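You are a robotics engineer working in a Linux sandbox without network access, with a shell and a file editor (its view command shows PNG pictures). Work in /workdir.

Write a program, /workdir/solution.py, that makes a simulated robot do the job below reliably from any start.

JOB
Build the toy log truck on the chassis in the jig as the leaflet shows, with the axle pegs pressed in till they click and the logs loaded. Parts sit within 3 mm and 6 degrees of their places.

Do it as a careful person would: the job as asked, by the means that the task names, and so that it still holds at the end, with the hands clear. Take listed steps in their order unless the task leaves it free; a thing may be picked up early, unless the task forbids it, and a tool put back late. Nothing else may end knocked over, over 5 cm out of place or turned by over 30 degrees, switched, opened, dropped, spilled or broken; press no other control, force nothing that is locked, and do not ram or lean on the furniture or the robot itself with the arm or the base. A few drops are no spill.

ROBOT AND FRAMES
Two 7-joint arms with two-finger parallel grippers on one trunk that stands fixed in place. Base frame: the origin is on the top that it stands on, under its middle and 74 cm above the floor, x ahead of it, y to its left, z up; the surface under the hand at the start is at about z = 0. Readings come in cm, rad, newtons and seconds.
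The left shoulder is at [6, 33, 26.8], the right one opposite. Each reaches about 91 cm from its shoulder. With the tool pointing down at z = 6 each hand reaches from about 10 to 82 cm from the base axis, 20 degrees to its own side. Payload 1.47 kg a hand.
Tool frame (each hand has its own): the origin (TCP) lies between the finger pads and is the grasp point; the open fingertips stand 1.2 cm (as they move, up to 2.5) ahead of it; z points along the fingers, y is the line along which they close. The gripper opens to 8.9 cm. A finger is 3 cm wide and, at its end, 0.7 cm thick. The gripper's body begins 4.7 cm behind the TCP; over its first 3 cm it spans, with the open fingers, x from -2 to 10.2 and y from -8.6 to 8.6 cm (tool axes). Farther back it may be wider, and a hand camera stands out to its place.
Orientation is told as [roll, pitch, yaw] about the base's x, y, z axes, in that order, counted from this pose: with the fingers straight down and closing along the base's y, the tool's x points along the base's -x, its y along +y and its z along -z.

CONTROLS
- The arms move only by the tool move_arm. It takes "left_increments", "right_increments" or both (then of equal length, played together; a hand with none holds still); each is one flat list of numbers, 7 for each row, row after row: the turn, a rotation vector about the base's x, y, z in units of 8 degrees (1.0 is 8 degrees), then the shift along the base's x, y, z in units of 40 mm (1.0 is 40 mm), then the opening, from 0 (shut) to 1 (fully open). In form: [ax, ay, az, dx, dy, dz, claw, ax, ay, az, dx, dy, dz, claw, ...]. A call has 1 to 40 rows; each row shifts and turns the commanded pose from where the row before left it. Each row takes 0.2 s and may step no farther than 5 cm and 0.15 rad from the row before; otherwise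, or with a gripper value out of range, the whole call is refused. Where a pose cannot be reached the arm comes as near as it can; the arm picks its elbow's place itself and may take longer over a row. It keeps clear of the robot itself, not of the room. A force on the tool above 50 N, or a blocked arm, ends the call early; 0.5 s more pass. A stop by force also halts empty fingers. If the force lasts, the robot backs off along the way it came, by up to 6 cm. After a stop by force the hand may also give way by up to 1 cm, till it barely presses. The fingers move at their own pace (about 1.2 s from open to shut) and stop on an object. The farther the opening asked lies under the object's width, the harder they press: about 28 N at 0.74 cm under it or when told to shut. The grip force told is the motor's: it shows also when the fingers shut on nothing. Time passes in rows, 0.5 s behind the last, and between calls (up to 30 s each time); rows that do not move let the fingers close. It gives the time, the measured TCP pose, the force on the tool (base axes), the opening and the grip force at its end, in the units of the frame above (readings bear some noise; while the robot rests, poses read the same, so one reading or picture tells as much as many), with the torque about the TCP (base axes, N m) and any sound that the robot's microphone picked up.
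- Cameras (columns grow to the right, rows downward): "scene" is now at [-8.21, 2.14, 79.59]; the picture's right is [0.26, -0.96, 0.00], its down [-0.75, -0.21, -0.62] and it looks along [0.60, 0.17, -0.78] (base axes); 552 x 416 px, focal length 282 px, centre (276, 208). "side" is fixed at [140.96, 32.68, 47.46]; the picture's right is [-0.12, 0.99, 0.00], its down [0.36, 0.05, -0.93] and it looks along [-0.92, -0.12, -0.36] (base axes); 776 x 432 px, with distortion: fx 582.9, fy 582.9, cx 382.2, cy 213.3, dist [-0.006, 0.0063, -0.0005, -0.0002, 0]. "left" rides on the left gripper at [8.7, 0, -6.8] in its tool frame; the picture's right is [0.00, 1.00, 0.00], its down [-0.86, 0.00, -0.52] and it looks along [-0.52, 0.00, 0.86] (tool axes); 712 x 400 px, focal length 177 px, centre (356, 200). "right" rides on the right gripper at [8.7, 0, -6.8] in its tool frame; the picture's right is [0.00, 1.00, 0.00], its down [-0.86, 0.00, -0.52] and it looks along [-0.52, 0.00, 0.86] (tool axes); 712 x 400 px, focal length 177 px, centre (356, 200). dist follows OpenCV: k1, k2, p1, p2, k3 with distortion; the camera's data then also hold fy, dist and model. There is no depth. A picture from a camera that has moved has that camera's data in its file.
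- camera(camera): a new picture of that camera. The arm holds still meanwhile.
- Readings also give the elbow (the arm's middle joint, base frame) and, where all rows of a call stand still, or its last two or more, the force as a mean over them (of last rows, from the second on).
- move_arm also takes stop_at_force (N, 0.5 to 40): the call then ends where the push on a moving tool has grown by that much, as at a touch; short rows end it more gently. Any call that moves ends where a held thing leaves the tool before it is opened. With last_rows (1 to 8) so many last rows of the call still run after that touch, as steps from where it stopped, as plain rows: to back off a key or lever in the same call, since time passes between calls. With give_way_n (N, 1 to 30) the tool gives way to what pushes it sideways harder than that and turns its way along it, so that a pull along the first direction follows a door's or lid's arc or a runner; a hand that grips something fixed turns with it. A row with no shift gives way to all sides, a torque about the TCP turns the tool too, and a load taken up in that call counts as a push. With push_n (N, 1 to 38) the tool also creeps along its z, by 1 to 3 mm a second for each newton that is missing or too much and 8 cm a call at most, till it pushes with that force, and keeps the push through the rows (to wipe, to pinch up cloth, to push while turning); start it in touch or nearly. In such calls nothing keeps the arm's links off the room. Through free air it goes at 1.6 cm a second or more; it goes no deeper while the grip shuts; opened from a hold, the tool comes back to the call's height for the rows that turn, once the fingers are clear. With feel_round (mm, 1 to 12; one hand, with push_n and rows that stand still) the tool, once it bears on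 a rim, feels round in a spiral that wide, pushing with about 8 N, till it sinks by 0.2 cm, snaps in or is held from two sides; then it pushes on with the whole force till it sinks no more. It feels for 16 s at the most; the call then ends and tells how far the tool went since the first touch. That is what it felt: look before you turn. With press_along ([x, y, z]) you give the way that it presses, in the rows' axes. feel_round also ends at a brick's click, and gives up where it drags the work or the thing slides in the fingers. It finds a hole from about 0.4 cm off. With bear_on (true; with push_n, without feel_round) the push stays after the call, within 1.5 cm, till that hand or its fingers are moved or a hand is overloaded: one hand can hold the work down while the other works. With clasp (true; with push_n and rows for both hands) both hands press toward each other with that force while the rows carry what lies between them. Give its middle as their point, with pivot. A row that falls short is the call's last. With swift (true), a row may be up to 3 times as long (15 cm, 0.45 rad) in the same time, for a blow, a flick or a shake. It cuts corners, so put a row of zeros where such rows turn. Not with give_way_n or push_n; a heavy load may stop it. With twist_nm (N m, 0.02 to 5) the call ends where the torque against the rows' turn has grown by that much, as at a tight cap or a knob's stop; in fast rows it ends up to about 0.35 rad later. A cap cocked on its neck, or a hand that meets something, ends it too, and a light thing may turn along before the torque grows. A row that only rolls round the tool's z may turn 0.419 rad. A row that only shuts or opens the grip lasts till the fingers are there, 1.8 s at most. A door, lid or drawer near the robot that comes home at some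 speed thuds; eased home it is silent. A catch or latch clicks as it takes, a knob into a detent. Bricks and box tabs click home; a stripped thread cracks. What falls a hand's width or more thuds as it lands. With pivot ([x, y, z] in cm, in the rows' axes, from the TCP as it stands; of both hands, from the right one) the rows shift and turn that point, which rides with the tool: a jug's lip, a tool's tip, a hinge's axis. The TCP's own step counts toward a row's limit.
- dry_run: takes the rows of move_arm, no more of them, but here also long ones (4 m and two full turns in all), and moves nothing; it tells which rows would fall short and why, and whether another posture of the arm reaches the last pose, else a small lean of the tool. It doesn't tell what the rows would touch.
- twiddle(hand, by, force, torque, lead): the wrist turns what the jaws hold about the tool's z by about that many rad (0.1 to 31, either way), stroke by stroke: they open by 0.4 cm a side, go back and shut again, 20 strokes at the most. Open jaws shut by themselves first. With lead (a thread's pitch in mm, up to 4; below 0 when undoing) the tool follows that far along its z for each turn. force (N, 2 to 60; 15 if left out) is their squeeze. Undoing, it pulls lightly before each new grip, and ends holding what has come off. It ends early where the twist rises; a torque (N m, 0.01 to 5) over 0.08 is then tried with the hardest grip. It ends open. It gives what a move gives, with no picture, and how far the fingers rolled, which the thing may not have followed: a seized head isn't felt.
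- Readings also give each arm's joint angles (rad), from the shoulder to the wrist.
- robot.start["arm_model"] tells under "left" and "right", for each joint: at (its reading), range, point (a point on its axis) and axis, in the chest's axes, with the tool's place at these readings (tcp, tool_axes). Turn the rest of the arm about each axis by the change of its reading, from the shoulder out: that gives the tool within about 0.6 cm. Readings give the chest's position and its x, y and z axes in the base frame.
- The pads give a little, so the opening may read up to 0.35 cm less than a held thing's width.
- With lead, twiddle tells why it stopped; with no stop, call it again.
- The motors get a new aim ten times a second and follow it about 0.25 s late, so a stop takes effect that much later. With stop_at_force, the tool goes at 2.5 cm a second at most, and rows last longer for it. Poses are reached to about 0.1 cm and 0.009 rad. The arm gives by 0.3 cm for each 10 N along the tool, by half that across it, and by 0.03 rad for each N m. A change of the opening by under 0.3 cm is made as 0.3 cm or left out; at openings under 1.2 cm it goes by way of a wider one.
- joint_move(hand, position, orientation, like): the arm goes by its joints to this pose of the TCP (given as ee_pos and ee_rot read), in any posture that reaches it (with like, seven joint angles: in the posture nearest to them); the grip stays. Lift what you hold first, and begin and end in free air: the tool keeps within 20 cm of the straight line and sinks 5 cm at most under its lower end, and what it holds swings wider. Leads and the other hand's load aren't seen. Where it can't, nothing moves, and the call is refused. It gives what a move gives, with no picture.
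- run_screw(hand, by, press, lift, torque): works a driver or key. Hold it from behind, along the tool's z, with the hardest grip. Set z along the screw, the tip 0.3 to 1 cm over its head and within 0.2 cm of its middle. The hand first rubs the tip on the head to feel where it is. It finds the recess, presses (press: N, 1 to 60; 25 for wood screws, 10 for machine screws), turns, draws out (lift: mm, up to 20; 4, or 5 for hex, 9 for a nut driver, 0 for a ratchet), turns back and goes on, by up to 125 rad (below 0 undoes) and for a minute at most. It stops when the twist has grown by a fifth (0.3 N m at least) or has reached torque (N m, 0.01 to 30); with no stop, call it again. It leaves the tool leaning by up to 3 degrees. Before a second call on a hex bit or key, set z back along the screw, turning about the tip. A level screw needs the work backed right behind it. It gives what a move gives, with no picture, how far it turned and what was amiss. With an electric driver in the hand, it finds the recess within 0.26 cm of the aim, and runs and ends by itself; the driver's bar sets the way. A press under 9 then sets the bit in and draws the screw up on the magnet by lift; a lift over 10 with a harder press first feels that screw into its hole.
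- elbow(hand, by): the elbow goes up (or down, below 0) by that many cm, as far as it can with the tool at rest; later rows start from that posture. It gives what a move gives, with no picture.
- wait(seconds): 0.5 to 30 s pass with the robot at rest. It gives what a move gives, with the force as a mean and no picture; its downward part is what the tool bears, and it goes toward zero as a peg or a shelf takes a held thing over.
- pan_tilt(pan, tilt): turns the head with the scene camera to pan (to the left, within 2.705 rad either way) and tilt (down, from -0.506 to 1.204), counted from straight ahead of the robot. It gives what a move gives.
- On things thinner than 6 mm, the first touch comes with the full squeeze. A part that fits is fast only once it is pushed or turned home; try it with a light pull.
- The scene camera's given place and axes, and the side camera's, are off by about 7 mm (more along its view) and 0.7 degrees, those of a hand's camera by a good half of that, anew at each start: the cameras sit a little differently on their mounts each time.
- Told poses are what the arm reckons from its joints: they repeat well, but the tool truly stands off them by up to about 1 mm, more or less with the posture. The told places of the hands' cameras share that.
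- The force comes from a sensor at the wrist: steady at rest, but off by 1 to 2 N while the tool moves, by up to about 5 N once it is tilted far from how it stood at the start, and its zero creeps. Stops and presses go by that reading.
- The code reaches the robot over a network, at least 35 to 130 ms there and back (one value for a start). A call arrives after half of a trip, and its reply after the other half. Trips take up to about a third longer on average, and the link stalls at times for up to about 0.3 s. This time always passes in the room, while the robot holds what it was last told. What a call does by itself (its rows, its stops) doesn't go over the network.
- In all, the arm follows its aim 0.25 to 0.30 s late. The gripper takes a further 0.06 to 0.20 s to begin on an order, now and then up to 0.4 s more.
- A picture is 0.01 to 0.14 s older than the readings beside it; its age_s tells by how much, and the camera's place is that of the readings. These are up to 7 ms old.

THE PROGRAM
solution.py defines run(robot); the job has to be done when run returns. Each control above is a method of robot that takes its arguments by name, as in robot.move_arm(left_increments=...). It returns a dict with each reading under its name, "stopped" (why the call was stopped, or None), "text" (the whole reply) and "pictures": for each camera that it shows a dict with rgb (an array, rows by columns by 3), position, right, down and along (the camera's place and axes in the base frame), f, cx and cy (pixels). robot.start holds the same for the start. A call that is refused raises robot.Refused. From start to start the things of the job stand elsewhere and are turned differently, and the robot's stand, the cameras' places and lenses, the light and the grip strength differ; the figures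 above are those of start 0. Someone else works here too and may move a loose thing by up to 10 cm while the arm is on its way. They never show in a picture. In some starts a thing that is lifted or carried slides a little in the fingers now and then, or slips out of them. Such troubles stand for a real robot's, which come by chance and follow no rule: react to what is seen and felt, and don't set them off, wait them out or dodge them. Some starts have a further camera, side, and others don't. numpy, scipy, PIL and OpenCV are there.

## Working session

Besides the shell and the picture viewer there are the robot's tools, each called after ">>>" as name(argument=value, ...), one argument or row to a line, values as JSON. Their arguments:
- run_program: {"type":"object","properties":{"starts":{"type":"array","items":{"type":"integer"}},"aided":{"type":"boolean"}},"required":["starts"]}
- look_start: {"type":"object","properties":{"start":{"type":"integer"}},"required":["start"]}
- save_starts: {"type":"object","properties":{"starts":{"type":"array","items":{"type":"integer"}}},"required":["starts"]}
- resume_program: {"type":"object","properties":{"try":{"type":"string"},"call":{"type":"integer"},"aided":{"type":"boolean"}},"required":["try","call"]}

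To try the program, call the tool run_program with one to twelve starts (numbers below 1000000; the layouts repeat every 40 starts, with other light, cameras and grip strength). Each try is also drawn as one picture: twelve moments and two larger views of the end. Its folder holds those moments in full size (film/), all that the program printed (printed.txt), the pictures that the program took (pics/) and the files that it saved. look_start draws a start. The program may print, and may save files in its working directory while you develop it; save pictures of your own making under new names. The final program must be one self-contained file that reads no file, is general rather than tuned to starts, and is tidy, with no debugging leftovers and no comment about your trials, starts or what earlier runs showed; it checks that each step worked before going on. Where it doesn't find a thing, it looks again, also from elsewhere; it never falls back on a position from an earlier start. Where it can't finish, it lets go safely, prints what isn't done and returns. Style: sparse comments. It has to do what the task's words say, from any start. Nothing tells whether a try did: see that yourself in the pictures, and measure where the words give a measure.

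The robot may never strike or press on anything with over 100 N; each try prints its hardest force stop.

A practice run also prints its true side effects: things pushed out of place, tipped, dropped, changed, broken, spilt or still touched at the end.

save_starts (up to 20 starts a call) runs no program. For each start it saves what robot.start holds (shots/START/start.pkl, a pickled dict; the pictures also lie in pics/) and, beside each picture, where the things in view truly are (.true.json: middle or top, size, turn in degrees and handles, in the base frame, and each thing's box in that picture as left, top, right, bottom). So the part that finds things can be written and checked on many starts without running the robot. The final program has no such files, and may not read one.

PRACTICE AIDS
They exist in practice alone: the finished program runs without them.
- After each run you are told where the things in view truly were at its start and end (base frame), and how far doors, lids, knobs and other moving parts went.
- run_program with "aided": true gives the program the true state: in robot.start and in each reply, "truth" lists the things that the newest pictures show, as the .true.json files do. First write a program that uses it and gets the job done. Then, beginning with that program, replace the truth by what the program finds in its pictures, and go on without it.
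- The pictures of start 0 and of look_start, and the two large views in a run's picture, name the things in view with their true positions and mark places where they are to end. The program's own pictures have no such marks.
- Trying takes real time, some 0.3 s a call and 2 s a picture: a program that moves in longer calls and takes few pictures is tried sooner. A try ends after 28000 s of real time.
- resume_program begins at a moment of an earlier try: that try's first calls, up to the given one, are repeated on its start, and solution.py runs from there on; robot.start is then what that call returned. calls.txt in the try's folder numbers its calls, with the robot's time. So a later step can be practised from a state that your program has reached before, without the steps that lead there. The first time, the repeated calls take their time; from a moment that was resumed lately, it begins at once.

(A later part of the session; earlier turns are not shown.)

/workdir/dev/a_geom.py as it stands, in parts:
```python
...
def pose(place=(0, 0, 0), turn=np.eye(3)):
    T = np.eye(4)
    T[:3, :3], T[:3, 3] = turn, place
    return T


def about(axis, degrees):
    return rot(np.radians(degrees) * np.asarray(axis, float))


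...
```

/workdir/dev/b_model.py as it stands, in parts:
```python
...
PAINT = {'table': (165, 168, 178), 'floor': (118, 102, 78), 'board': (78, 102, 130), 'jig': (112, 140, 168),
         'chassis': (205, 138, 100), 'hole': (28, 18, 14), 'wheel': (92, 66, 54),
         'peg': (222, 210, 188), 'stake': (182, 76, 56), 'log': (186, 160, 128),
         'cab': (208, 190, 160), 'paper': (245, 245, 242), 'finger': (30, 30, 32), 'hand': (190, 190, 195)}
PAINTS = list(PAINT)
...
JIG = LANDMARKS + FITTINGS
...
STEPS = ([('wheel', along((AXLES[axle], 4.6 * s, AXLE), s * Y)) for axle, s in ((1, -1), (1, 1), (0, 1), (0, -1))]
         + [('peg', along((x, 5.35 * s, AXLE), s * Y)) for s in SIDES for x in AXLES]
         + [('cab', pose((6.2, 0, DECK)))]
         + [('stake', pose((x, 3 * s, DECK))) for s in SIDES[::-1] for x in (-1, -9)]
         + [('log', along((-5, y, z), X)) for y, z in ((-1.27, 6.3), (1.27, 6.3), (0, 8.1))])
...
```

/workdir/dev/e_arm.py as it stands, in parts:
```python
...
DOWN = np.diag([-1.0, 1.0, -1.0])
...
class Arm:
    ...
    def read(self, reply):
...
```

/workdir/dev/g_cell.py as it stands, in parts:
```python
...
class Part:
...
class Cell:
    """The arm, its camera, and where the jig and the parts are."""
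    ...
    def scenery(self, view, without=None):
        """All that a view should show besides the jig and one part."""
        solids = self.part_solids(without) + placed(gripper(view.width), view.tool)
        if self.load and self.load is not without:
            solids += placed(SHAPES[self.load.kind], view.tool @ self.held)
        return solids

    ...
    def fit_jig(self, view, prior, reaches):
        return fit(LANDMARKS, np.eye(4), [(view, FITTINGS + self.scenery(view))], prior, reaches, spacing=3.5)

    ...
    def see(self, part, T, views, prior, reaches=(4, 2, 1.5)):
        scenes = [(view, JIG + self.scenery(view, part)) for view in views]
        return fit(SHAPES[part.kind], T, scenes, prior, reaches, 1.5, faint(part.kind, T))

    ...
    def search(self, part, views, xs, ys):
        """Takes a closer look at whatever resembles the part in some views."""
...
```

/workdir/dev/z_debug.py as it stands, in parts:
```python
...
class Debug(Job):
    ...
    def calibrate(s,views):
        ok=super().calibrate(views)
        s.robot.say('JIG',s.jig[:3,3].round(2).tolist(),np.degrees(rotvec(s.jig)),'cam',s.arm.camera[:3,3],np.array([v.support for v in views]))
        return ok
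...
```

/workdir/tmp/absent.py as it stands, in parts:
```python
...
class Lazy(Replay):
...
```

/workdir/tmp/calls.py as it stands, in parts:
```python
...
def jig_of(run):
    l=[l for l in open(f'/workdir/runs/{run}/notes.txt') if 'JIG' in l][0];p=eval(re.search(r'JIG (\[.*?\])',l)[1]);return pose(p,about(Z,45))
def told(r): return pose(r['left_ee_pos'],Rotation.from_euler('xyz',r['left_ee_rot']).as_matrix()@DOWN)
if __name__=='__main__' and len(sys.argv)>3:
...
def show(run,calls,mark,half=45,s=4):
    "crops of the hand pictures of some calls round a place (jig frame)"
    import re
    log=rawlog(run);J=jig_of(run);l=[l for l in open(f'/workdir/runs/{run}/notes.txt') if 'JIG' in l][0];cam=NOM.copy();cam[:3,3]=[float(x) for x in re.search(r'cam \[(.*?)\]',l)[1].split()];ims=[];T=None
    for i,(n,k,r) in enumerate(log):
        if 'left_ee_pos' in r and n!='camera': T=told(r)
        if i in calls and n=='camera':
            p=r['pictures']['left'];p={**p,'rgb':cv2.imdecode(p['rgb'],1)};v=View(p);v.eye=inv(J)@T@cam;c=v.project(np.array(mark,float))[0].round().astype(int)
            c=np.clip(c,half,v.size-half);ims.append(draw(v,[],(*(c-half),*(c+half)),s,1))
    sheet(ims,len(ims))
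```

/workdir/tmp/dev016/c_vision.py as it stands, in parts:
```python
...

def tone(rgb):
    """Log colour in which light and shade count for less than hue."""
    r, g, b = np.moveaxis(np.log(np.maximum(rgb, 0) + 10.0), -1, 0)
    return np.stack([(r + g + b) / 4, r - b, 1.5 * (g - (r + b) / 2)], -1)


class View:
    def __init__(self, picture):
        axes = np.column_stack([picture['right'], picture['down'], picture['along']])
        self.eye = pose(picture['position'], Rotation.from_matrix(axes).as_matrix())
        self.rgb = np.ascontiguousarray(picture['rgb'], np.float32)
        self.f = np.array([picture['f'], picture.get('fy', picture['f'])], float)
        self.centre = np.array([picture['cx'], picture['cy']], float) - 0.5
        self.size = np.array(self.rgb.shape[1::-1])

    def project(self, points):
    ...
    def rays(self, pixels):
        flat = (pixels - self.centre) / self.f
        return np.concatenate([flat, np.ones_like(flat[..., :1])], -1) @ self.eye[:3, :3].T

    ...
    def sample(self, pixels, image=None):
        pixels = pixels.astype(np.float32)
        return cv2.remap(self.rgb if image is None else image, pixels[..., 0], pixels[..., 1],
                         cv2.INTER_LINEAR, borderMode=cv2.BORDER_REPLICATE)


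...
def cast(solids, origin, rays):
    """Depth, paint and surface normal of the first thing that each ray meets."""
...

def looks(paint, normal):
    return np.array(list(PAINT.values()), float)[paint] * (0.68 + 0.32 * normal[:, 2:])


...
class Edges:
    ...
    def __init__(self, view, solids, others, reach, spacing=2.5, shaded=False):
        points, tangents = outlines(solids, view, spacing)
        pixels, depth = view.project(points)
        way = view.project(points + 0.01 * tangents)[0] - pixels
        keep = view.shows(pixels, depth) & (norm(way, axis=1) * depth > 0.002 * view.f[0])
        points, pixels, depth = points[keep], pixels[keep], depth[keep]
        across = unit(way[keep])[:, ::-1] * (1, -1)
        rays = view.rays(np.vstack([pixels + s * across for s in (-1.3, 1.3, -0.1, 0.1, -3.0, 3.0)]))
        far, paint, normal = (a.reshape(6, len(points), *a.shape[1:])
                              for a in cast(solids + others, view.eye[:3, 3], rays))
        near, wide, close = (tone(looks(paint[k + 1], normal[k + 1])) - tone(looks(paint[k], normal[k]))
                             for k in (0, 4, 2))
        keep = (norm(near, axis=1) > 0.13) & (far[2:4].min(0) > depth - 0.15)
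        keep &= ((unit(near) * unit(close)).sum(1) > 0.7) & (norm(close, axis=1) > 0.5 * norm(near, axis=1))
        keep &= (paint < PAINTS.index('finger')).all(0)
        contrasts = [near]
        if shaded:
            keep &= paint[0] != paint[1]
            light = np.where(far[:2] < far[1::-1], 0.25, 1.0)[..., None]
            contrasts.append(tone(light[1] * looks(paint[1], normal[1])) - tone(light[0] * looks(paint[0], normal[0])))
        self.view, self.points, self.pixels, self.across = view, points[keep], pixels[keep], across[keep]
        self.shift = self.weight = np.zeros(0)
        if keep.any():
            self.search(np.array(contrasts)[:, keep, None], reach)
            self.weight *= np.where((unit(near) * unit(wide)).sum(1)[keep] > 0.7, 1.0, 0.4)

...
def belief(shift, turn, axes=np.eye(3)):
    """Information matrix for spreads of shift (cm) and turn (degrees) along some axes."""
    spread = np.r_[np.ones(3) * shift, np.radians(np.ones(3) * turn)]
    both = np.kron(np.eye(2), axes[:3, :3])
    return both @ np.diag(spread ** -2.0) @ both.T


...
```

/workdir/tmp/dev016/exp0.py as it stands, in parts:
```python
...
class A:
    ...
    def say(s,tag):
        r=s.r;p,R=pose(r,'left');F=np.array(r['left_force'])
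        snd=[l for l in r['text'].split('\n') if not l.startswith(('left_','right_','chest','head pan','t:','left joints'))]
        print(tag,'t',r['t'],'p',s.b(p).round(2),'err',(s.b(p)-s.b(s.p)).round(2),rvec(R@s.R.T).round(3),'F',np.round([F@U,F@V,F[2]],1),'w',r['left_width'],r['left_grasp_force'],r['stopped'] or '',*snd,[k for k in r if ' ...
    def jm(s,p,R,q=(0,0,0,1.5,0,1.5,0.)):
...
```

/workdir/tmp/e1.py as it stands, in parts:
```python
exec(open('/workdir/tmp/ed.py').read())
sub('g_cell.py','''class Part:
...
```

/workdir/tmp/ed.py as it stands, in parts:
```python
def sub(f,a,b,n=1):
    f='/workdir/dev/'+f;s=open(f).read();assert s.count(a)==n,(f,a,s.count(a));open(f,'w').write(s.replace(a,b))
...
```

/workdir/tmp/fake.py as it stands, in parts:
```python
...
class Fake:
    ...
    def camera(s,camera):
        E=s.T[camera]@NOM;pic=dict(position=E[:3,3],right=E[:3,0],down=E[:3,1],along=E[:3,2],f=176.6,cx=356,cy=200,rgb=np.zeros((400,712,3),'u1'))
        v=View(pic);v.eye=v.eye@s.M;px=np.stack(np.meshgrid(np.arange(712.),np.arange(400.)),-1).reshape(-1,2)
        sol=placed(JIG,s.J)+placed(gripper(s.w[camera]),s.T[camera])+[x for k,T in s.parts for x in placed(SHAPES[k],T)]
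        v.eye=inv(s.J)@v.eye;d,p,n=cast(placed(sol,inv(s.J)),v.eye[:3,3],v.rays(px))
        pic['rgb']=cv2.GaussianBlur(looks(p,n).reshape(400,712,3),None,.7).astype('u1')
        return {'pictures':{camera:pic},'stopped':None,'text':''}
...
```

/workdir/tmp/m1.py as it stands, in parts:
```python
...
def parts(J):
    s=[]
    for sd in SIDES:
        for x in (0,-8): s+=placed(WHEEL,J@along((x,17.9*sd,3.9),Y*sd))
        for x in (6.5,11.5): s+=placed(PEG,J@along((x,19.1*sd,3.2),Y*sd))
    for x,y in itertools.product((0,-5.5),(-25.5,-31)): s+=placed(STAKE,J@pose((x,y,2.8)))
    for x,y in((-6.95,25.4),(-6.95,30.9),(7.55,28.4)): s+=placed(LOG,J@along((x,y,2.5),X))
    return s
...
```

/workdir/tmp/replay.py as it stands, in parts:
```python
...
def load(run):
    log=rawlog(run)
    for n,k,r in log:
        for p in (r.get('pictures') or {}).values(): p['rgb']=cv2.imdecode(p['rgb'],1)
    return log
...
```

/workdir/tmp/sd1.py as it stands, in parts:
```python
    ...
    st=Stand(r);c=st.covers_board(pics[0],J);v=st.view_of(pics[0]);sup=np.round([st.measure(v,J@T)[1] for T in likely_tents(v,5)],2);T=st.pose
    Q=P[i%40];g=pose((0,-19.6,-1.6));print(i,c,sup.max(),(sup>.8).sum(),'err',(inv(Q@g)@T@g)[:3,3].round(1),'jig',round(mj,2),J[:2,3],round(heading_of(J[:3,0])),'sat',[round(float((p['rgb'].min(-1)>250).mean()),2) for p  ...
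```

```bash
cd /workdir && cat tmp/replay.py; cat tmp/absent.py; ls runs/021_start144 runs/021_start144/pics | head -30; grep -vE "creep" runs/021_start144/notes.txt | sed 's/  */ /g' | cut -c1-150 | head -70
```

```text
exec(open('/workdir/tmp/lib.py').read())
def rawlog(run):
    f=open((glob.glob(f'/workdir/runs/{run}/log.pkl')+glob.glob(f'/workdir/runs/{run}*/log.pkl'))[0],'rb');log=[]
    while True:
        try: e=pickle.load(f)
        except Exception: return log
        log+=e if isinstance(e,list) else [e]
def load(run):
    log=rawlog(run)
    for n,k,r in log:
        for p in (r.get('pictures') or {}).values(): p['rgb']=cv2.imdecode(p['rgb'],1)
    return log
class End(Exception): pass
class Replay:
    class Refused(Exception): pass
    def __init__(s,log): s.log=log;s.start=log[0][2];s.i=0
    def __getattr__(s,name):
        def call(**k):
            s.i+=1
            if s.i>=len(s.log) or s.log[s.i][0]!=name: raise End(f'{s.i} {name}')
            if 'refused' in s.log[s.i][2]: raise s.Refused(s.log[s.i][2]['refused'])
            return s.log[s.i][2]
        return call
def survey_views(log,hand='left'):
    "calibrated cell and a view for each picture of that hand, by call number"
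    c=Cell(Replay(log));c.jig=rough_jig([View(log[0][2]['pictures'][n]) for n in('scene','left','right')])[1]
    vs={};w=8.87;c.arm.camera=NOM
    for i,(n,k,r) in enumerate(log):
        w=r.get(hand+'_width',w)
        if n=='camera' and hand in r['pictures']: v=View(r['pictures'][hand]);v.width=w;vs[i]=v
    first=list(vs.values())[:5]
    c.jig=c.jig@c.fit_jig(c.locate_view(first[0],c.jig),belief(2,3),(14,8,4,2))[0]
    c.calibrate(first)
    for v in vs.values():
        e,v.support=c.fit_jig(c.locate_view(v,c.jig),belief(.04,.07),(2,1.5));c.locate_view(v,c.jig@e)
    return c,vs
def crop(v,p,r=3.0,s=None,marks=()):
    px,d=v.project(np.array(p,float));h=int(r*v.f[0]/d);s=s or 200/h
    M=np.array([[s,0,200-s*px[0]],[0,s,200-s*px[1]]])
    im=cv2.warpAffine(v.rgb[...,::-1],M,(400,400),flags=cv2.INTER_CUBIC).clip(0,255);im=(255*(im/255)**.7).astype('u1')
    for m in marks:
        for q in v.project(np.array(m,float))[0]: cv2.circle(im,tuple(((M@[*q,1])*16).astype(int)),12,(0,255,0),-1,cv2.LINE_AA,4)
    return im
exec(open('/workdir/tmp/replay.py').read())
import io
class Lazy(Replay):
    def __getattr__(s,name):
        call=Replay.__getattr__(s,name)
        def c(**k):
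            r=dict(call(**k))
            if r.get('pictures'): r['pictures']={n:{**p,'rgb':cv2.imdecode(p['rgb'],1)} for n,p in r['pictures'].items()}
            return r
        return c
def robot(run):
    log=rawlog(run)
    for p in log[0][2]['pictures'].values(): p['rgb']=cv2.imdecode(p['rgb'],1)
    return Lazy(log)
cache=[]
class J(Job):
    def bear_out(s,part,views):
        if len(s.missing())<=5 and part.kind in('log','stake') and (part.kind=='log' or len(views)==1):
            cache.append((part.kind,part.pose,[(p.kind,p.pose,p is part) for p in s.parts],views,s.missing()))
        return super().bear_out(part,views)
if __name__=='__main__':
  for run in sys.argv[1:]:
    cache.clear()
    try:
        with contextlib.redirect_stdout(io.StringIO()): J(robot(run)).build()
    except End as e: print('END',e)
    for c in cache:
        for v in c[3]: v.rgb=v.rgb.astype('u1')
    pickle.dump(cache,open(f'/workdir/tmp/abs_{run}.pkl','wb'));print(run,len(cache))
runs/021_start144:
calls.txt
film
film.png
log.pkl
notes.txt
pics
printed.txt
solution.py

runs/021_start144/pics:
000_left.json
000_left.png
000_right.json
000_right.png
000_scene.json
000_scene.png
000_side.json
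000_side.png
005_right.json
005_right.png
020_scene.json
020_scene.png
021_left.json
021_left.png
026_left.json
026_left.png
029_left.json
029_left.png
036_left.json
[4 10s] stand [35.79 4.22 24.05] [ 2.97 11.37 -4.48] 0.94
[34 76s] misfit 0.55
[34 76s] misfit 0.58
[34 76s] JIG [47.06, 14.48, -0.01] [-0.02 0.12 44.98] cam [ 9.27 0.25 -7.19] [0.62 0.74 0.67 0.5 0.64]
[34 76s] OVERVIEW [0.62 0.74 0.67 0.5 0.64]
[34 76s] stock <0.04 0.02 -0.07 t90 y0> wheel [-0.07 0.01 0.07] [ 0.3 -2.4 1. ] 0.92 jig [ 0. 0. -0.] 0.62
[34 76s] stock <-0.03 0.02 -0.07 t90 y0> wheel [-0.07 0.01 0.09] [-0.1 -2.5 0.3] 0.92 jig [ 0. 0. -0.] 0.62
[34 76s] stock <-0.04 -0.07 -0.04 t90 y0> wheel [-0.07 0.08 0.02] [ 0.1 -0.6 -0.2] 0.85 jig [ 0. 0. -0.] 0.62
[34 76s] stock <0.03 -0.01 -0.11 t90 y-180> wheel [0.06 0.03 0.11] [ 0.1 2.8 -0.5] 0.94 jig [ 0. 0. -0.] 0.62
[34 76s] stock <-0.03 -0.11 -0.10 t90 y-180> peg [0.04 0.06 0.1 ] [1.3 0. 1.2] 0.26 jig [ 0. 0. -0.] 0.62
[42 86s] stock <-0.00 -0.05 -0.02 t90 y-180> peg [-0.02 0. 0.03] [ 0.3 0. -0.2] 0.23 jig [ 0.02 -0.03 -0. ] 0.60
[42 86s] stock <-0.00 0.04 -0.05 t90 y-180> peg [ 0.01 -0.02 0.08] [-0.3 0. 0.1] 0.38 jig [ 0.02 -0.03 -0. ] 0.62
[49 93s] stock <-0.00 0.04 -0.06 t90 y-180> peg [ 0.01 -0.02 0.1 ] [-0.5 -0. 0. ] 0.40 jig [0. 0.01 0.01] 0.60
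[49 93s] stock <-0.08 -0.01 -0.14 t90 y1> peg [0.01 0.04 0.18] [ 1.9 -0. 2. ] 0.53 jig [0. 0.01 0.01] 0.62
[49 93s] stock <-0.03 0.05 -0.07 t90 y-181> peg [0.02 0.05 0.12] [ 2. 0. -0.2] 0.52 jig [0. 0.01 0.01] 0.62
[49 93s] stock <0.05 0.11 -0.06 t0 y90> stake [-0.01 -0.08 0.09] [-0.3 -0.2 -0. ] 0.61 jig [0. 0.01 0.01] 0.62
[49 93s] stock <0.10 0.09 -0.09 t0 y90> stake [-0.08 -0.08 0.1 ] [-0.6 0.1 0. ] 0.56 jig [0. 0.01 0.01] 0.62
[49 93s] stock <0.08 0.12 -0.06 t0 y90> stake [-0.04 -0.09 0.08] [0.5 0.2 0. ] 0.66 jig [0. 0.01 0.01] 0.62
[49 93s] stock <0.10 0.17 -0.10 t0 y90> stake [-0.06 -0.09 0.11] [ 2.3 -0.8 0. ] 0.60 jig [0. 0.01 0.01] 0.62
[49 93s] stock <-0.06 -0.00 -0.14 t90 y90> log [-0.03 0.04 0.13] [0. 0. 0.3] 0.74 jig [0. 0.01 0.01] 0.62
[49 93s] stock <-0.06 -0.05 -0.16 t90 y90> log [-0.03 0.1 0.15] [-0. -0.5 0.2] 0.43 jig [0. 0.01 0.01] 0.62
[53 98s] stock <-0.01 0.00 -0.13 t90 y90> log [-0.08 0.05 0.12] [-0. 0.5 -0.1] 0.84 jig [ 0.01 -0.02 -0.01] 0.51
[53 98s] stock <-0.03 0.04 -0.08 t90 y90> log [-0.04 0.04 0.1 ] [0. 0.2 0.1] 0.69 jig [ 0.01 -0.02 -0.01] 0.62
[68 119s] found <0.28 0.12 0.04 t90 y-180> peg [ 11.4 -19.08 3.27] [ 67.4 60.5 -51.9] 0.43 jig [ 0.01 -0.01 0.04] 0.52
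[75 128s] found <-0.00 -0.03 -0.08 t90 y-180> peg [ 6.49 -19.02 3.35] [ 82.6 35.6 -36.4] 0.23 jig [ 0.04 -0. 0.02] 0.50
[82 140s] found <1.07 -5.73 1.39 t90 y-180> peg [ 5.13 -13.29 1.86] [ 87.4 35.6 -56.9] 0.00 jig [-0.03 0. 0. ] 0.64
[90 160s] found <0.02 0.04 -0.05 t90 y-180> peg [ 11.51 -19.02 3.33] [88.2 -2.5 4.4] 0.39 jig [0.01 0. 0.02] 0.53
[97 169s] found <-0.05 0.01 0.12 t90 y-180> peg [ 6.49 -19.06 3.27] [ 72.6 48.2 -58.1] 0.22 jig [-0. 0. -0.02] 0.45
[107 184s] found <-0.05 -6.51 1.51 t90 y-180> peg [ 5.71 -12.18 1.82] [ 96. 12.8 -85.1] 0.00 jig [-0. 0.03 -0.03] 0.60
[122 209s] found <0.29 0.12 0.01 t90 y-180> peg [ 11.39 -19.08 3.32] [ 74.8 45.8 -35.9] 0.42 jig [ 0.01 -0. 0.02] 0.64
[129 218s] found <0.02 -0.01 0.02 t90 y-180> peg [ 6.46 -19.04 3.28] [ 82.7 30.8 -33.4] 0.29 jig [ 0.03 -0.03 0.03] 0.59
[136 227s] found <8.87 11.79 -0.51 t90 y-180> peg [ -2.15 -28.58 3.57] [-35.2 108.3 85.3] 0.01 jig [0.04 0.01 0.01] 0.48
[153 254s] found <0.00 -0.01 0.02 t90 y-180> peg [ 6.48 -19.04 3.28] [ 78.3 43.2 -45.9] 0.28 jig [ 0.03 -0. 0.04] 0.63
[161 266s] found <0.48 13.14 1.04 t90 y-180> peg [ 12.05 -30.49 2. ] [ 3.1 102.9 38.4] 0.20 jig [-0.01 -0.01 -0.01] 0.76
[168 276s] found <9.06 12.11 -0.78 t90 y-180> peg [ -2.98 -31.03 3.66] [ 16.7 -122.2 78.3] 0.03 jig [ 0.02 -0.02 0. ] 0.62
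[185 304s] found <0.28 0.13 0.02 t90 y-180> peg [ 11.4 -19.09 3.32] [85. 6.1 8. ] 0.43 jig [ 0.01 -0.02 0.03] 0.53
[192 315s] found <-2.10 11.72 0.13 t90 y-181> peg [13.47 7.04 2.3 ] [-126.4 -46.2 -11.7] 0.25 jig [-0.01 -0.02 -0.01] 0.37
[199 325s] found <-0.01 -0.04 -0.09 t90 y-180> peg [ 6.49 -19.01 3.34] [ 71. 64.1 -65.7] 0.20 jig [0.04 0. 0.01] 0.48
[214 352s] found 0.00
[222 364s] found <12.63 -13.10 -1.20 t90 y1> peg [-5.02 31.06 4.27] [39.7 91.7 40.9] 0.18 jig [ 0.01 -0.05 -0. ] 0.66
[241 393s] found <0.59 13.13 0.83 t90 y-180> peg [ 11.95 -30.47 2.38] [ 6.8 94.6 45.1] 0.15 jig [ 0. -0.01 -0.03] 0.75
[248 402s] found <0.43 15.16 0.79 t90 y-180> peg [ 10.34 -32.11 2.37] [ 54.6 -107.8 -109.2] 0.06 jig [-0.01 -0. -0.01] 0.66
[265 436s] found 0.00
[280 455s] found <8.74 -14.25 0.05 t90 y1> peg [-1.45 32.04 3.96] [ 52.6 19.7 118.7] 0.17 jig [ 0.01 0.01 -0.03] 0.63
[293 474s] found 0.00
[310 502s] found <0.27 0.13 -0.01 t90 y-180> peg [ 11.4 -19.09 3.32] [ 68.5 59.2 -50.9] 0.42 jig [ 0.01 -0.02 0.02] 0.62
[317 513s] found <-0.23 0.13 -0.03 t90 y-180> peg [ 11.53 -19.09 3.31] [ 56.8 91.4 -103.3] 0.44 jig [ 0.01 -0.03 0.01] 0.53
[325 523s] found <-0.53 0.17 -0.12 t90 y-180> peg [ 7. -19.22 3.38] [ 73.5 59.1 -62. ] 0.22 jig [ 0.03 -0. 0.02] 0.64
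[332 542s] found <0.01 0.06 -0.03 t90 y-180> peg [ 11.49 -19.03 3.32] [87.5 1.5 -1.3] 0.44 jig [ 0. -0.01 0.04] 0.47
[339 551s] found <-0.28 0.10 -0.13 t90 y-180> peg [ 6.55 -19.13 3.35] [ 77.5 64.2 -77.1] 0.19 jig [ 0.02 -0.01 0.02] 0.48
[346 561s] found <-0.09 -6.43 1.43 t90 y-180> peg [ 5.74 -12.26 1.89] [ 96.5 18.6 -89.6] 0.00 jig [-0.01 0.02 -0.02] 0.56
[361 587s] found <-0.01 0.01 0.06 t90 y-180> peg [ 6.48 -19.06 3.28] [ 55.9 78.7 -87.3] 0.31 jig [ 0.01 -0.01 0.03] 0.65
[368 597s] found 0.00
[376 607s] found <10.26 12.70 -0.64 t90 y-180> peg [ -3.72 -29.67 4.54] [-54. -9.7 -25.5] 0.10 jig [ 0.01 -0.02 -0.01] 0.70
[392 634s] found <0.01 -0.01 0.03 t90 y-180> peg [ 6.46 -19.04 3.27] [ 58.8 78.5 -83.7] 0.29 jig [-0. -0.03 0.05] 0.57
[400 647s] found <0.57 13.13 1.08 t90 y-180> peg [ 11.95 -30.45 2.09] [14.9 97.5 53.4] 0.18 jig [-0.01 0. -0.01] 0.75
[406 656s] found <8.67 13.26 -0.97 t90 y-180> peg [ -2.91 -30.45 4.76] [-67.3 55.2 147. ] 0.12 jig [ 0.02 -0.02 -0.01] 0.76
[420 681s] found <0.27 0.12 -0.08 t90 y-180> peg [ 11.4 -19.09 3.34] [ 73.6 56.2 -45.7] 0.41 jig [0.02 0. 0.03] 0.58
[427 690s] found <-0.25 0.13 -0.12 t90 y-180> peg [ 6.52 -19.16 3.34] [ 46. -90. 79.2] 0.21 jig [ 0.01 0.03 -0.03] 0.61
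[435 699s] found <-1.68 -16.54 1.45 t90 y-180> peg [13.28 -2.41 2.04] [ 63.6 51.6 -56.6] 0.25 jig [-0.03 0.03 -0. ] 0.56
[450 724s] found 0.00
[458 736s] found <9.66 -13.12 -0.90 t90 y1> peg [-4.3 30.79 4.34] [ 107.3 6.8 -130.2] 0.10 jig [-0.01 -0.05 -0. ] 0.75
[474 763s] found <0.50 13.13 1.13 t90 y-180> peg [ 12.04 -30.49 1.98] [ 3.3 99.5 39.5] 0.18 jig [ 0. -0.02 -0.02] 0.75
[482 772s] found <0.12 14.86 0.56 t90 y-180> peg [ 10.56 -31.89 2.64] [-102.8 45.4 102.1] 0.09 jig [0.03 0.01 0. ] 0.73
[490 784s] found <-0.55 14.42 0.33 t90 y-180> peg [ 11.49 -31.26 2.8 ] [-94.8 57.9 88.2] 0.11 jig [-0. -0.03 0.02] 0.66
[506 816s] found 0.00
[519 834s] found 0.00
[534 854s] found 0.00
[543 896s] found 0.00
[549 905s] found 0.00
```

```bash
cd /workdir && python3 - <<'E'
import cv2,numpy as np
d='runs/021_start144/pics/'
ims=[cv2.imread(d+n) for n in ('000_left.png','021_left.png','026_left.png','029_left.png')]
import glob
print(sorted(glob.glob(d+'*left.png'))[:10])
ims+= [cv2.imread(f) for f in sorted(glob.glob(d+'*left.png'))[5:7]]
cv2.imwrite('tmp/o.png',np.vstack([np.hstack(ims[i:i+2]) for i in (0,2,4)]))
E
cat tmp/lib.py | head -40
```

```text
['runs/021_start144/pics/000_left.png', 'runs/021_start144/pics/021_left.png', 'runs/021_start144/pics/026_left.png', 'runs/021_start144/pics/029_left.png', 'runs/021_start144/pics/036_left.png', 'runs/021_start144/pics/040_left.png', 'runs/021_start144/pics/042_left.png', 'runs/021_start144/pics/045_left.png', 'runs/021_start144/pics/049_left.png', 'runs/021_start144/pics/052_left.png']
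import sys,glob,pickle,time
for f in sorted(glob.glob('/workdir/dev/[a-h]_*.py')): exec(compile(open(f).read(),f,'exec'))
np.set_printoptions(precision=3,suppress=True,linewidth=170)
NOM=pose((8.64,0,-6.86),np.array([[0,-.8557,-.5174],[1,0,0],[0,-.5174,.8557]]));NOM[:3,:3]=Rotation.from_matrix(NOM[:3,:3]).as_matrix()
def draw(view,es,box=None,s=3,gam=.7):
    x0,y0,x1,y1=box or (0,0,*view.size)
    im=cv2.resize(view.rgb[y0:y1,x0:x1,::-1].astype('u1'),None,fx=s,fy=s,interpolation=cv2.INTER_CUBIC)
    im=(255*(im/255.)**gam).astype('u1')
    for e in es:
        for p,n,d,w in zip(e.pixels,e.across,e.shift,e.weight):
            a=(p-[x0,y0]+.5)*s-.5;b=a+n*d*s
            if w>.1: cv2.line(im,tuple((a*16).astype(int)),tuple((b*16).astype(int)),(0,255,255),1,cv2.LINE_AA,4)
            cv2.circle(im,tuple((a*16).astype(int)),14,(0,255,0) if w>.1 else (0,0,255),-1,cv2.LINE_AA,4)
    return im
def sheet(ims,cols,name='/workdir/tmp/f.png'):
    h=max(i.shape[0] for i in ims);w=max(i.shape[1] for i in ims)
    ims=[cv2.copyMakeBorder(i,0,h-i.shape[0],0,w-i.shape[1],0) for i in ims]
    while len(ims)%cols: ims.append(ims[0]*0)
    cv2.imwrite(name,np.vstack([np.hstack(ims[k:k+cols]) for k in range(0,len(ims),cols)]))
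```

View /workdir/tmp/o.png

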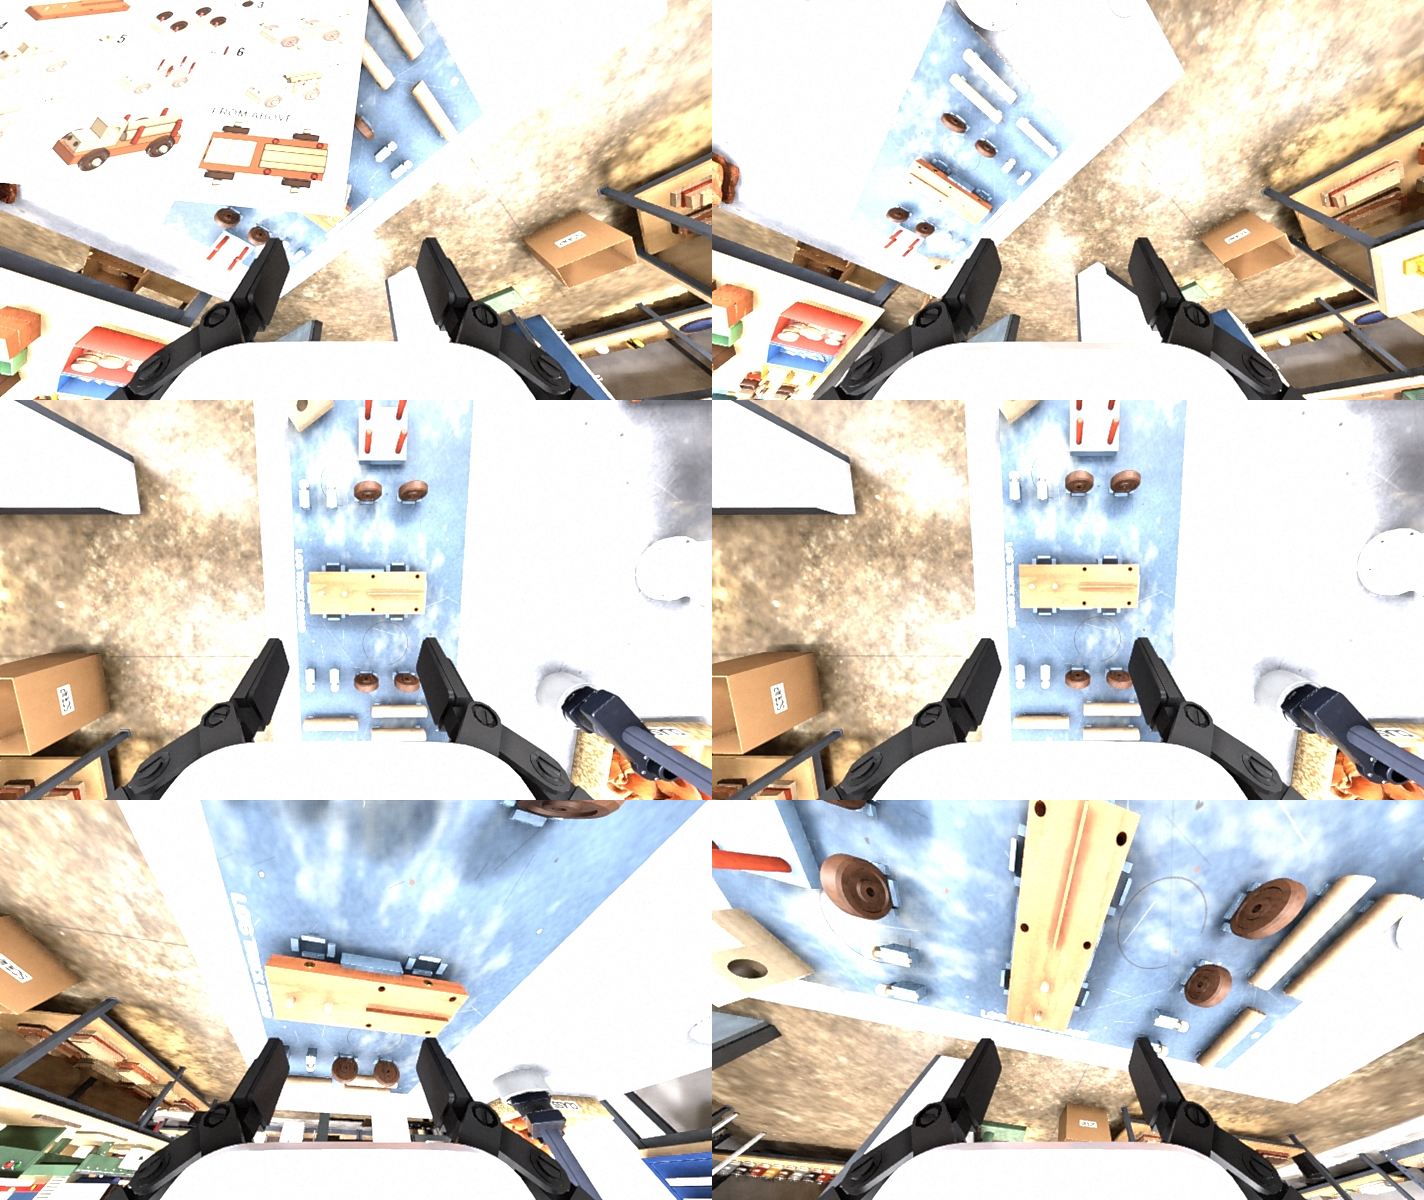

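```bash
cd /workdir && export OMP_NUM_THREADS=1 OPENBLAS_NUM_THREADS=1; cat > tmp/x1.py <<'E'
exec(open('/workdir/tmp/absent.py').read().split('cache=[]')[0])
import re,os
def head(run,n=70):
    f=open(f'/workdir/runs/{run}/log.pkl','rb');log=[]
    while len(log)<n:
        try: e=pickle.load(f)
        except Exception: break
        log+=e if isinstance(e,list) else [e]
    return log
def told(r): return pose(r['left_ee_pos'],Rotation.from_euler('xyz',r['left_ee_rot']).as_matrix()@DOWN)
def overview(run):
    l=[l for l in open(f'/workdir/runs/{run}/notes.txt') if 'JIG' in l][0];n=int(l[1:].split()[0])
    J=pose(eval(re.search(r'JIG (\[.*?\])',l)[1]),about(Z,45));log=head(run,n+1)
    c=Cell(robot2(log));c.jig=J;vs=[]
    for i,(name,k,r) in enumerate(log[:n+1]):
        if name!='camera' and 'left_ee_pos' in r: T,w=told(r),r['left_width']
        if name=='camera' and 'left' in r['pictures']:
            p=r['pictures']['left'];v=View({**p,'rgb':cv2.imdecode(p['rgb'],1)});v.told,v.width=T,w;vs.append(v)
    vs=vs[-5:];c.arm.camera[:3,3]=[float(x) for x in re.search(r'cam \[(.*?)\]',l)[1].split()]
    return c,c.calibrate(vs)
def robot2(log):
    for p in log[0][2]['pictures'].values(): p['rgb']=cv2.imdecode(p['rgb'],1)
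    return Lazy(log)
if __name__=='__main__':
  out={}
  for d in sorted(glob.glob('/workdir/runs/0[012][0-9]_start*')):
    run=os.path.basename(d)
    if run[:3]<'008' or run.split('_')[1] in [r.split('_')[1] for r in out]: continue
    try: c,vs=overview(run)
    except Exception as e: continue
    g=[]
    for v in vs:
        px=np.dstack(np.meshgrid(np.arange(0,712,6),np.arange(0,400,6))).reshape(-1,2)
        _,paint,normal=cast(JIG+c.scenery(v),v.eye[:3,3],v.rays(px))
        ratio=v.rgb[px[:,1],px[:,0]]/looks(paint,normal)
        g.append([np.median(ratio[paint==PAINTS.index(k)],0) for k in('board','chassis')])
    g=np.array(g);print(run,np.median(g,0).round(2).ravel(),g[:,0,0].round(2),flush=True)
    for v in vs: v.rgb=v.rgb.astype('u1')
    out[run]=(c.jig,c.arm.camera,vs)
  pickle.dump(out,open('/workdir/tmp/ov.pkl','wb'))
E
timeout 560 python3 tmp/x1.py | sort -k2.2n | sed 's/  */ /g'
```

```text
010_start121 [1.01 0.93 0.86 0.8 0.8 0.83] [1.08 1.09 0.94 1.01 1. ]
010_start125 [1.35 1.28 1.18 1. 1.12 1.14] [1.55 1.4 1.33 1.33 1.35]
010_start128 [1.21 1.18 1.13 0.9 1. 1.07] [1.37 1.32 1.19 1.15 1.21]
010_start133 [1.27 1.12 0.99 0.93 0.97 0.97] [1.4 1.35 1.26 1.26 1.27]
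010_start135 [1.35 1.22 1.1 0.98 1.07 1.1 ] [1.31 1.42 1.22 1.35 1.41]
010_start136 [1.44 1.22 1.02 1.07 1.09 1.04] [1.53 1.35 1.28 1.44 1.49]
010_start138 [1.5 1.31 1.17 1.04 1.11 1.09] [1.71 1.54 1.47 1.44 1.5 ]
010_start142 [1.33 1.19 1.09 1. 1.06 1.1 ] [1.35 1.33 1.27 1.33 1.32]
010_start146 [1.09 1.03 0.95 0.85 0.96 0.98] [1.23 1.09 1.09 1.26 1.06]
011_start2 [1.41 1.2 1.06 1.06 1.07 1.03] [1.56 1.54 1.38 1.35 1.41]
011_start20 [1.24 1.04 0.86 0.96 0.99 0.91] [1.18 1.24 1.19 1.36 1.26]
011_start21 [1.33 1.16 0.97 0.96 1.03 0.95] [1.36 1.33 1.26 1.47 1.15]
011_start22 [1.15 1.02 0.88 0.88 0.91 0.87] [1.29 1.27 1.08 1.15 1.08]
011_start23 [1.28 1.17 1.08 0.95 0.97 0.98] [1.42 1.27 1.28 1.26 1.31]
011_start27 [1.22 1.1 1.01 0.91 0.94 0.95] [1.22 1.22 1.24 1.24 1.17]
011_start28 [1.38 1.21 1.12 1.06 1.09 1.13] [1.51 1.36 1.24 1.38 1.41]
011_start30 [1.46 1.27 1.12 1.01 1.1 1.1 ] [1.44 1.46 1.49 1.44 1.53]
011_start34 [1.59 1.42 1.33 1.12 1.17 1.22] [1.67 1.59 1.58 1.55 1.68]
011_start62 [1.17 1.09 0.96 0.9 0.95 0.94] [1.21 1.17 1.16 1.08 1.18]
014_start1 [1.17 1.05 0.95 0.88 0.93 0.94] [1.17 1.18 1.14 1.17 1.27]
014_start12 [1.27 1.1 1.03 1.01 0.99 0.98] [1.46 1.27 1.24 1.22 1.41]
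014_start19 [1.26 1.13 1.04 0.97 1.01 1.03] [1.42 1.24 1.21 1.27 1.26]
014_start26 [1.44 1.08 0.88 1.05 0.95 0.88] [1.5 1.44 1.45 1.41 1.42]
014_start33 [1.36 1.17 1.02 0.99 1.03 1.01] [1.46 1.47 1.31 1.23 1.36]
014_start37 [1.21 1.07 0.99 0.91 0.95 1. ] [1.28 1.14 1.1 1.21 1.31]
014_start7 [1.26 1.16 1.11 0.9 0.96 1. ] [1.26 1.26 1.29 1.31 1.19]
014_start9 [1.01 0.93 0.87 0.82 0.86 0.88] [1.17 1.05 1. 0.96 1.01]
015_start0 [1.35 1.21 1.07 0.98 1.02 1.02] [1.51 1.44 1.31 1.32 1.35]
015_start14 [1.24 1.15 1.04 0.91 0.98 0.98] [1.24 1.28 1.14 1.24 1.24]
015_start3 [1.12 1.04 1. 0.9 0.93 0.96] [1.18 1.18 1.05 1.08 1.12]
015_start36 [1.01 0.98 0.94 0.76 0.8 0.85] [1.03 0.91 0.94 1.01 1.09]
016_start177 [1.32 1.18 1.06 0.94 0.99 1. ] [1.49 1.33 1.23 1.29 1.32]
016_start185 [1.47 1.26 1.09 0.98 1.04 1. ] [1.41 1.4 1.47 1.5 1.47]
016_start187 [1.23 1.15 1.08 0.91 0.96 0.99] [1.18 1.27 1.13 1.31 1.23]
016_start189 [1.47 1.2 1.02 1.08 1.04 0.97] [1.69 1.58 1.47 1.35 1.47]
016_start190 [1.27 1.16 1.07 0.91 0.96 0.98] [1.27 1.36 1.1 1.19 1.4 ]
016_start191 [1.24 1.18 1.1 0.9 1.01 1.09] [1.44 1.46 1.13 1.17 1.24]
016_start192 [1.31 1.17 1.05 0.99 1.01 1. ] [1.31 1.41 1.27 1.28 1.33]
016_start194 [1.23 1.07 0.97 0.93 0.93 0.93] [1.38 1.37 1.17 1.23 1.22]
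016_start195 [1.47 1.27 1.07 1. 1.07 1.02] [1.47 1.51 1.38 1.46 1.51]
016_start198 [1.55 1.25 1.02 1.1 1.11 1.04] [1.56 1.55 1.44 1.55 1.45]
016_start199 [1.28 1.09 0.98 0.91 0.93 0.92] [1.28 1.44 1.17 1.21 1.28]
019_start130 [1.45 1.29 1.21 1. 1.01 1.06] [1.6 1.27 1.32 1.62 1.45]
019_start50 [1.29 1.11 0.96 0.98 1.01 1. ] [1.53 1.23 1.37 1.29 1.19]
019_start64 [1.53 1.47 1.42 1.13 1.28 1.39] [1.53 1.54 1.45 1.56 1.44]
021_start144 [2.44 2.14 1.95 1.24 1.83 1.95] [2.58 2.37 2.38 2.44 2.55]
021_start90290 [1.28 1.13 1.05 0.94 1.02 1.06] [1.32 1.29 1.27 1.28 1.28]
021_start90464 [1.37 1.11 0.9 0.94 0.93 0.85] [1.47 1.37 1.21 1.24 1.37]
```

```bash
cd /workdir && export OMP_NUM_THREADS=1 OPENBLAS_NUM_THREADS=1; cp -r dev tmp/dev021; cat tmp/ed.py; python3 - <<'E'
exec(open('/workdir/tmp/ed.py').read())
sub('c_vision.py','''        self.size = np.array(self.rgb.shape[1::-1])
''','''        self.size, self.white = np.array(self.rgb.shape[1::-1]), 255.0
''')
sub('c_vision.py','''def looks(paint, normal):
    return np.array(list(PAINT.values()), float)[paint] * (0.68 + 0.32 * normal[:, 2:])
''','''def looks(paint, normal, white=255.0):
    """The colours of lit surfaces, in a picture that shows nothing brighter than `white`."""
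    return np.minimum(np.array(list(PAINT.values()), float)[paint] * (0.68 + 0.32 * normal[..., 2:]), white)
''')
sub('c_vision.py','''        near, wide, close = (tone(looks(paint[k + 1], normal[k + 1])) - tone(looks(paint[k], normal[k]))
                             for k in (0, 4, 2))
''','''        colours = looks(paint, normal, view.white)
        near, close, wide = tone(colours[1::2]) - tone(colours[::2])
''')
sub('c_vision.py','''            contrasts.append(tone(light[1] * looks(paint[1], normal[1])) - tone(light[0] * looks(paint[0], normal[0])))
''','''            contrasts.append(tone(light[1] * colours[1]) - tone(light[0] * colours[0]))
''')
sub('c_vision.py','''        contrasts = [near]
''','''        if BLOWN and keep.any():
            keep &= view.sample(pixels[:, None] + np.array([-1.5, 1.5])[:, None] * across[:, None]).min((1, 2)) < BLOWN
        contrasts = [near]
''')
sub('c_vision.py','''def tone(rgb):''','''BLOWN=0
def tone(rgb):''')
E
cat > tmp/x2.py <<'E'
exec(open('/workdir/tmp/x1.py').read().split("if __name__")[0])
ov=pickle.load(open('/workdir/tmp/ov.pkl','rb'))
def gain(c,vs):
    g=[]
    for v in vs:
        px=np.dstack(np.meshgrid(np.arange(0,712,6),np.arange(0,400,6))).reshape(-1,2)
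        _,paint,normal=cast(JIG+c.scenery(v),v.eye[:3,3],v.rays(px))
        g.append((v.rgb[px[:,1],px[:,0]]/looks(paint,normal))[paint==PAINTS.index('board'),1])
    return np.median(np.concatenate(g))
for run in sys.argv[1:]:
    c=Cell(robot2(head(run,1)));c.jig,c.arm.camera,vs=ov[run]
    for v in vs: v.rgb=v.rgb.astype('f');v.white=255.
    g=gain(c,vs);print(run,round(g,2))
    for name,white,blown in (('A',255,0),('B',255/g*1.1,0),('B2',255/g,0),('B3',255/g*.9,0),('C',255/g,235),('C2',255/g,220)):
        BLOWN=blown
        for v in vs: v.white=white
        jig=[c.fit_jig(v,belief(.04,.07),(2,1.5))[1] for v in vs]
        there=[c.see(p,p.pose,vs,belief(0.15, 1 if p.kind == 'log' else 3), (3, 2, 1.5))[1] for p in c.parts[:-1]]
        absent=[c.see(Part(k,T),T,vs,belief(0.15, 1 if k == 'log' else 3), (3, 2, 1.5))[1] for k,T in [STEPS[i] for i in (0,2,4,6,9,11,13,15)]]
        print(f'{name:3}',(100*np.array(jig)).astype(int),(100*np.array(there)).astype(int),(100*np.array(absent)).astype(int))
E
timeout 560 python3 tmp/x2.py 021_start144 019_start64 011_start34 016_start192 015_start36
```

```text
def sub(f,a,b,n=1):
    f='/workdir/dev/'+f;s=open(f).read();assert s.count(a)==n,(f,a,s.count(a));open(f,'w').write(s.replace(a,b))
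def swap(f,a,b,new):
    f='/workdir/dev/'+f;s=open(f).read();assert s.count(a)==1,(a,s.count(a));i=s.index(a);j=s.index(b,i) if b else len(s);open(f,'w').write(s[:i]+new+s[j:])
021_start144 2.15
A   [69 73 67 49 63] [91 92 85 93 25 38 52 52 60 56 66 60 74 40 69] [ 7  2 14  3 13  8 13  2]
B   [77 78 82 60 74] [91 92 85 93 30 50 54 58 72 68 78 55 87 60 85] [12  3 11  3 12  6  2 24]
B2  [82 81 85 64 76] [92 92 86 93 41 78 85 87 76 72 80 60 89 62 89] [16  3 14  0 12  7  4 24]
B3  [84 82 87 64 78] [92 93 86 94 39 77 88 88 79 76 80 65 88 62 89] [17  3 13  0 12 11  5 19]
C   [86 83 87 72 84] [92 92 86 93 68 83 86 90 76 72 80 65 89 78 90] [16  3 14  0 12  7  4 26]
C2  [88 85 87 74 89] [92 92 86 93 75 86 88 90 76 76 80 72 89 83 91] [16  3 14  0 12  7  4 28]
019_start64 1.46
A   [91 90 96 80 86] [88 93 88 96 85 86 77 83 84 79 87 85 85 81 92] [12  1 19  5 14 16  2  0]
B   [91 90 96 80 86] [88 93 88 96 84 84 76 83 84 79 87 85 85 81 92] [12  1 17  5 14 16  4  0]
B2  [91 90 96 81 86] [88 93 88 96 84 84 76 83 84 80 88 85 85 80 92] [12  2 16  5 15 17  9  0]
B3  [91 90 96 80 86] [88 93 88 96 81 82 74 82 81 80 86 83 84 80 93] [13  2 16  4 15 14 19  4]
C   [91 90 96 81 87] [88 93 88 96 84 84 76 83 84 80 88 85 85 80 92] [12  2 16  5 15 17  9  0]
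C2  [91 90 96 82 87] [88 93 88 96 84 84 76 82 84 80 88 85 85 81 92] [12  2 16  5 15 17  9  0]
011_start34 1.41
A   [89 89 94 83 90] [91 92 90 97 80 83 83 87 80 71 84 69 89 69 88] [ 7  7 16  4 14 16  0  9]
B   [89 89 94 83 90] [91 92 90 97 82 83 84 88 80 71 84 69 89 69 88] [ 9  7 16  4 14 16  0  9]
B2  [90 89 95 84 90] [91 92 90 97 84 83 84 87 80 72 83 69 89 71 88] [11  7 15  5 14 17  3  9]
B3  [89 87 95 83 89] [91 92 91 97 84 83 82 85 79 82 84 82 89 79 87] [12  8 12  2 13 15  2 14]
C   [90 89 95 84 90] [91 92 90 97 84 83 84 87 80 72 83 69 89 71 88] [11  7 15  5 14 17  3  9]
C2  [90 89 95 84 90] [91 92 90 97 84 83 84 87 80 72 83 75 89 75 88] [11  7 15  5 14 17  3  9]
016_start192 1.17
A   [73 79 86 73 82] [91 92 77 87 80 78 73 79 83 71 83 81 92 67 89] [12  1  7  3 15 14  0  0]
B   [73 79 86 73 82] [91 92 77 87 80 78 73 79 83 71 83 81 92 67 89] [12  1  7  3 15 14  0  0]
B2  [73 79 86 73 81] [91 92 77 87 80 78 73 78 83 71 83 81 92 67 89] [12  1  7  3 15 14  0  0]
B3  [73 80 87 73 81] [91 92 77 87 82 78 73 78 83 71 83 81 92 67 89] [12  1  7  2 14 14  0  0]
C   [73 79 86 73 81] [91 92 77 87 80 78 73 78 83 71 83 81 92 67 89] [12  1  7  3 15 14  0  0]
C2  [73 79 86 73 81] [91 92 77 87 80 78 73 78 83 71 83 81 92 67 89] [12  1  7  3 15 14  0  0]
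015_start36 0.96
A   [87 89 92 80 88] [87 92 95 98 86 86 85 90 83 82 89 88 91 72 92] [ 7  9 17 10 14 16  5  3]
B   [87 89 92 80 88] [87 92 95 98 86 86 85 90 83 82 89 88 91 72 92] [ 7  9 17 10 14 16  5  3]
B2  [87 89 92 80 88] [87 92 95 98 86 86 85 90 83 82 89 88 91 72 92] [ 7  9 17 10 14 16  5  3]
B3  [87 89 92 80 88] [87 92 95 98 86 86 85 90 83 82 89 88 91 72 92] [ 7  9 17 10 14 16  5  3]
C   [87 89 92 80 88] [87 92 95 98 86 86 85 90 83 82 89 88 91 72 92] [ 7  9 17 10 14 16  5  3]
C2  [87 89 92 80 88] [87 92 95 98 86 86 85 90 83 82 89 88 91 72 92] [ 7  9 17 10 14 16  5  3]
```

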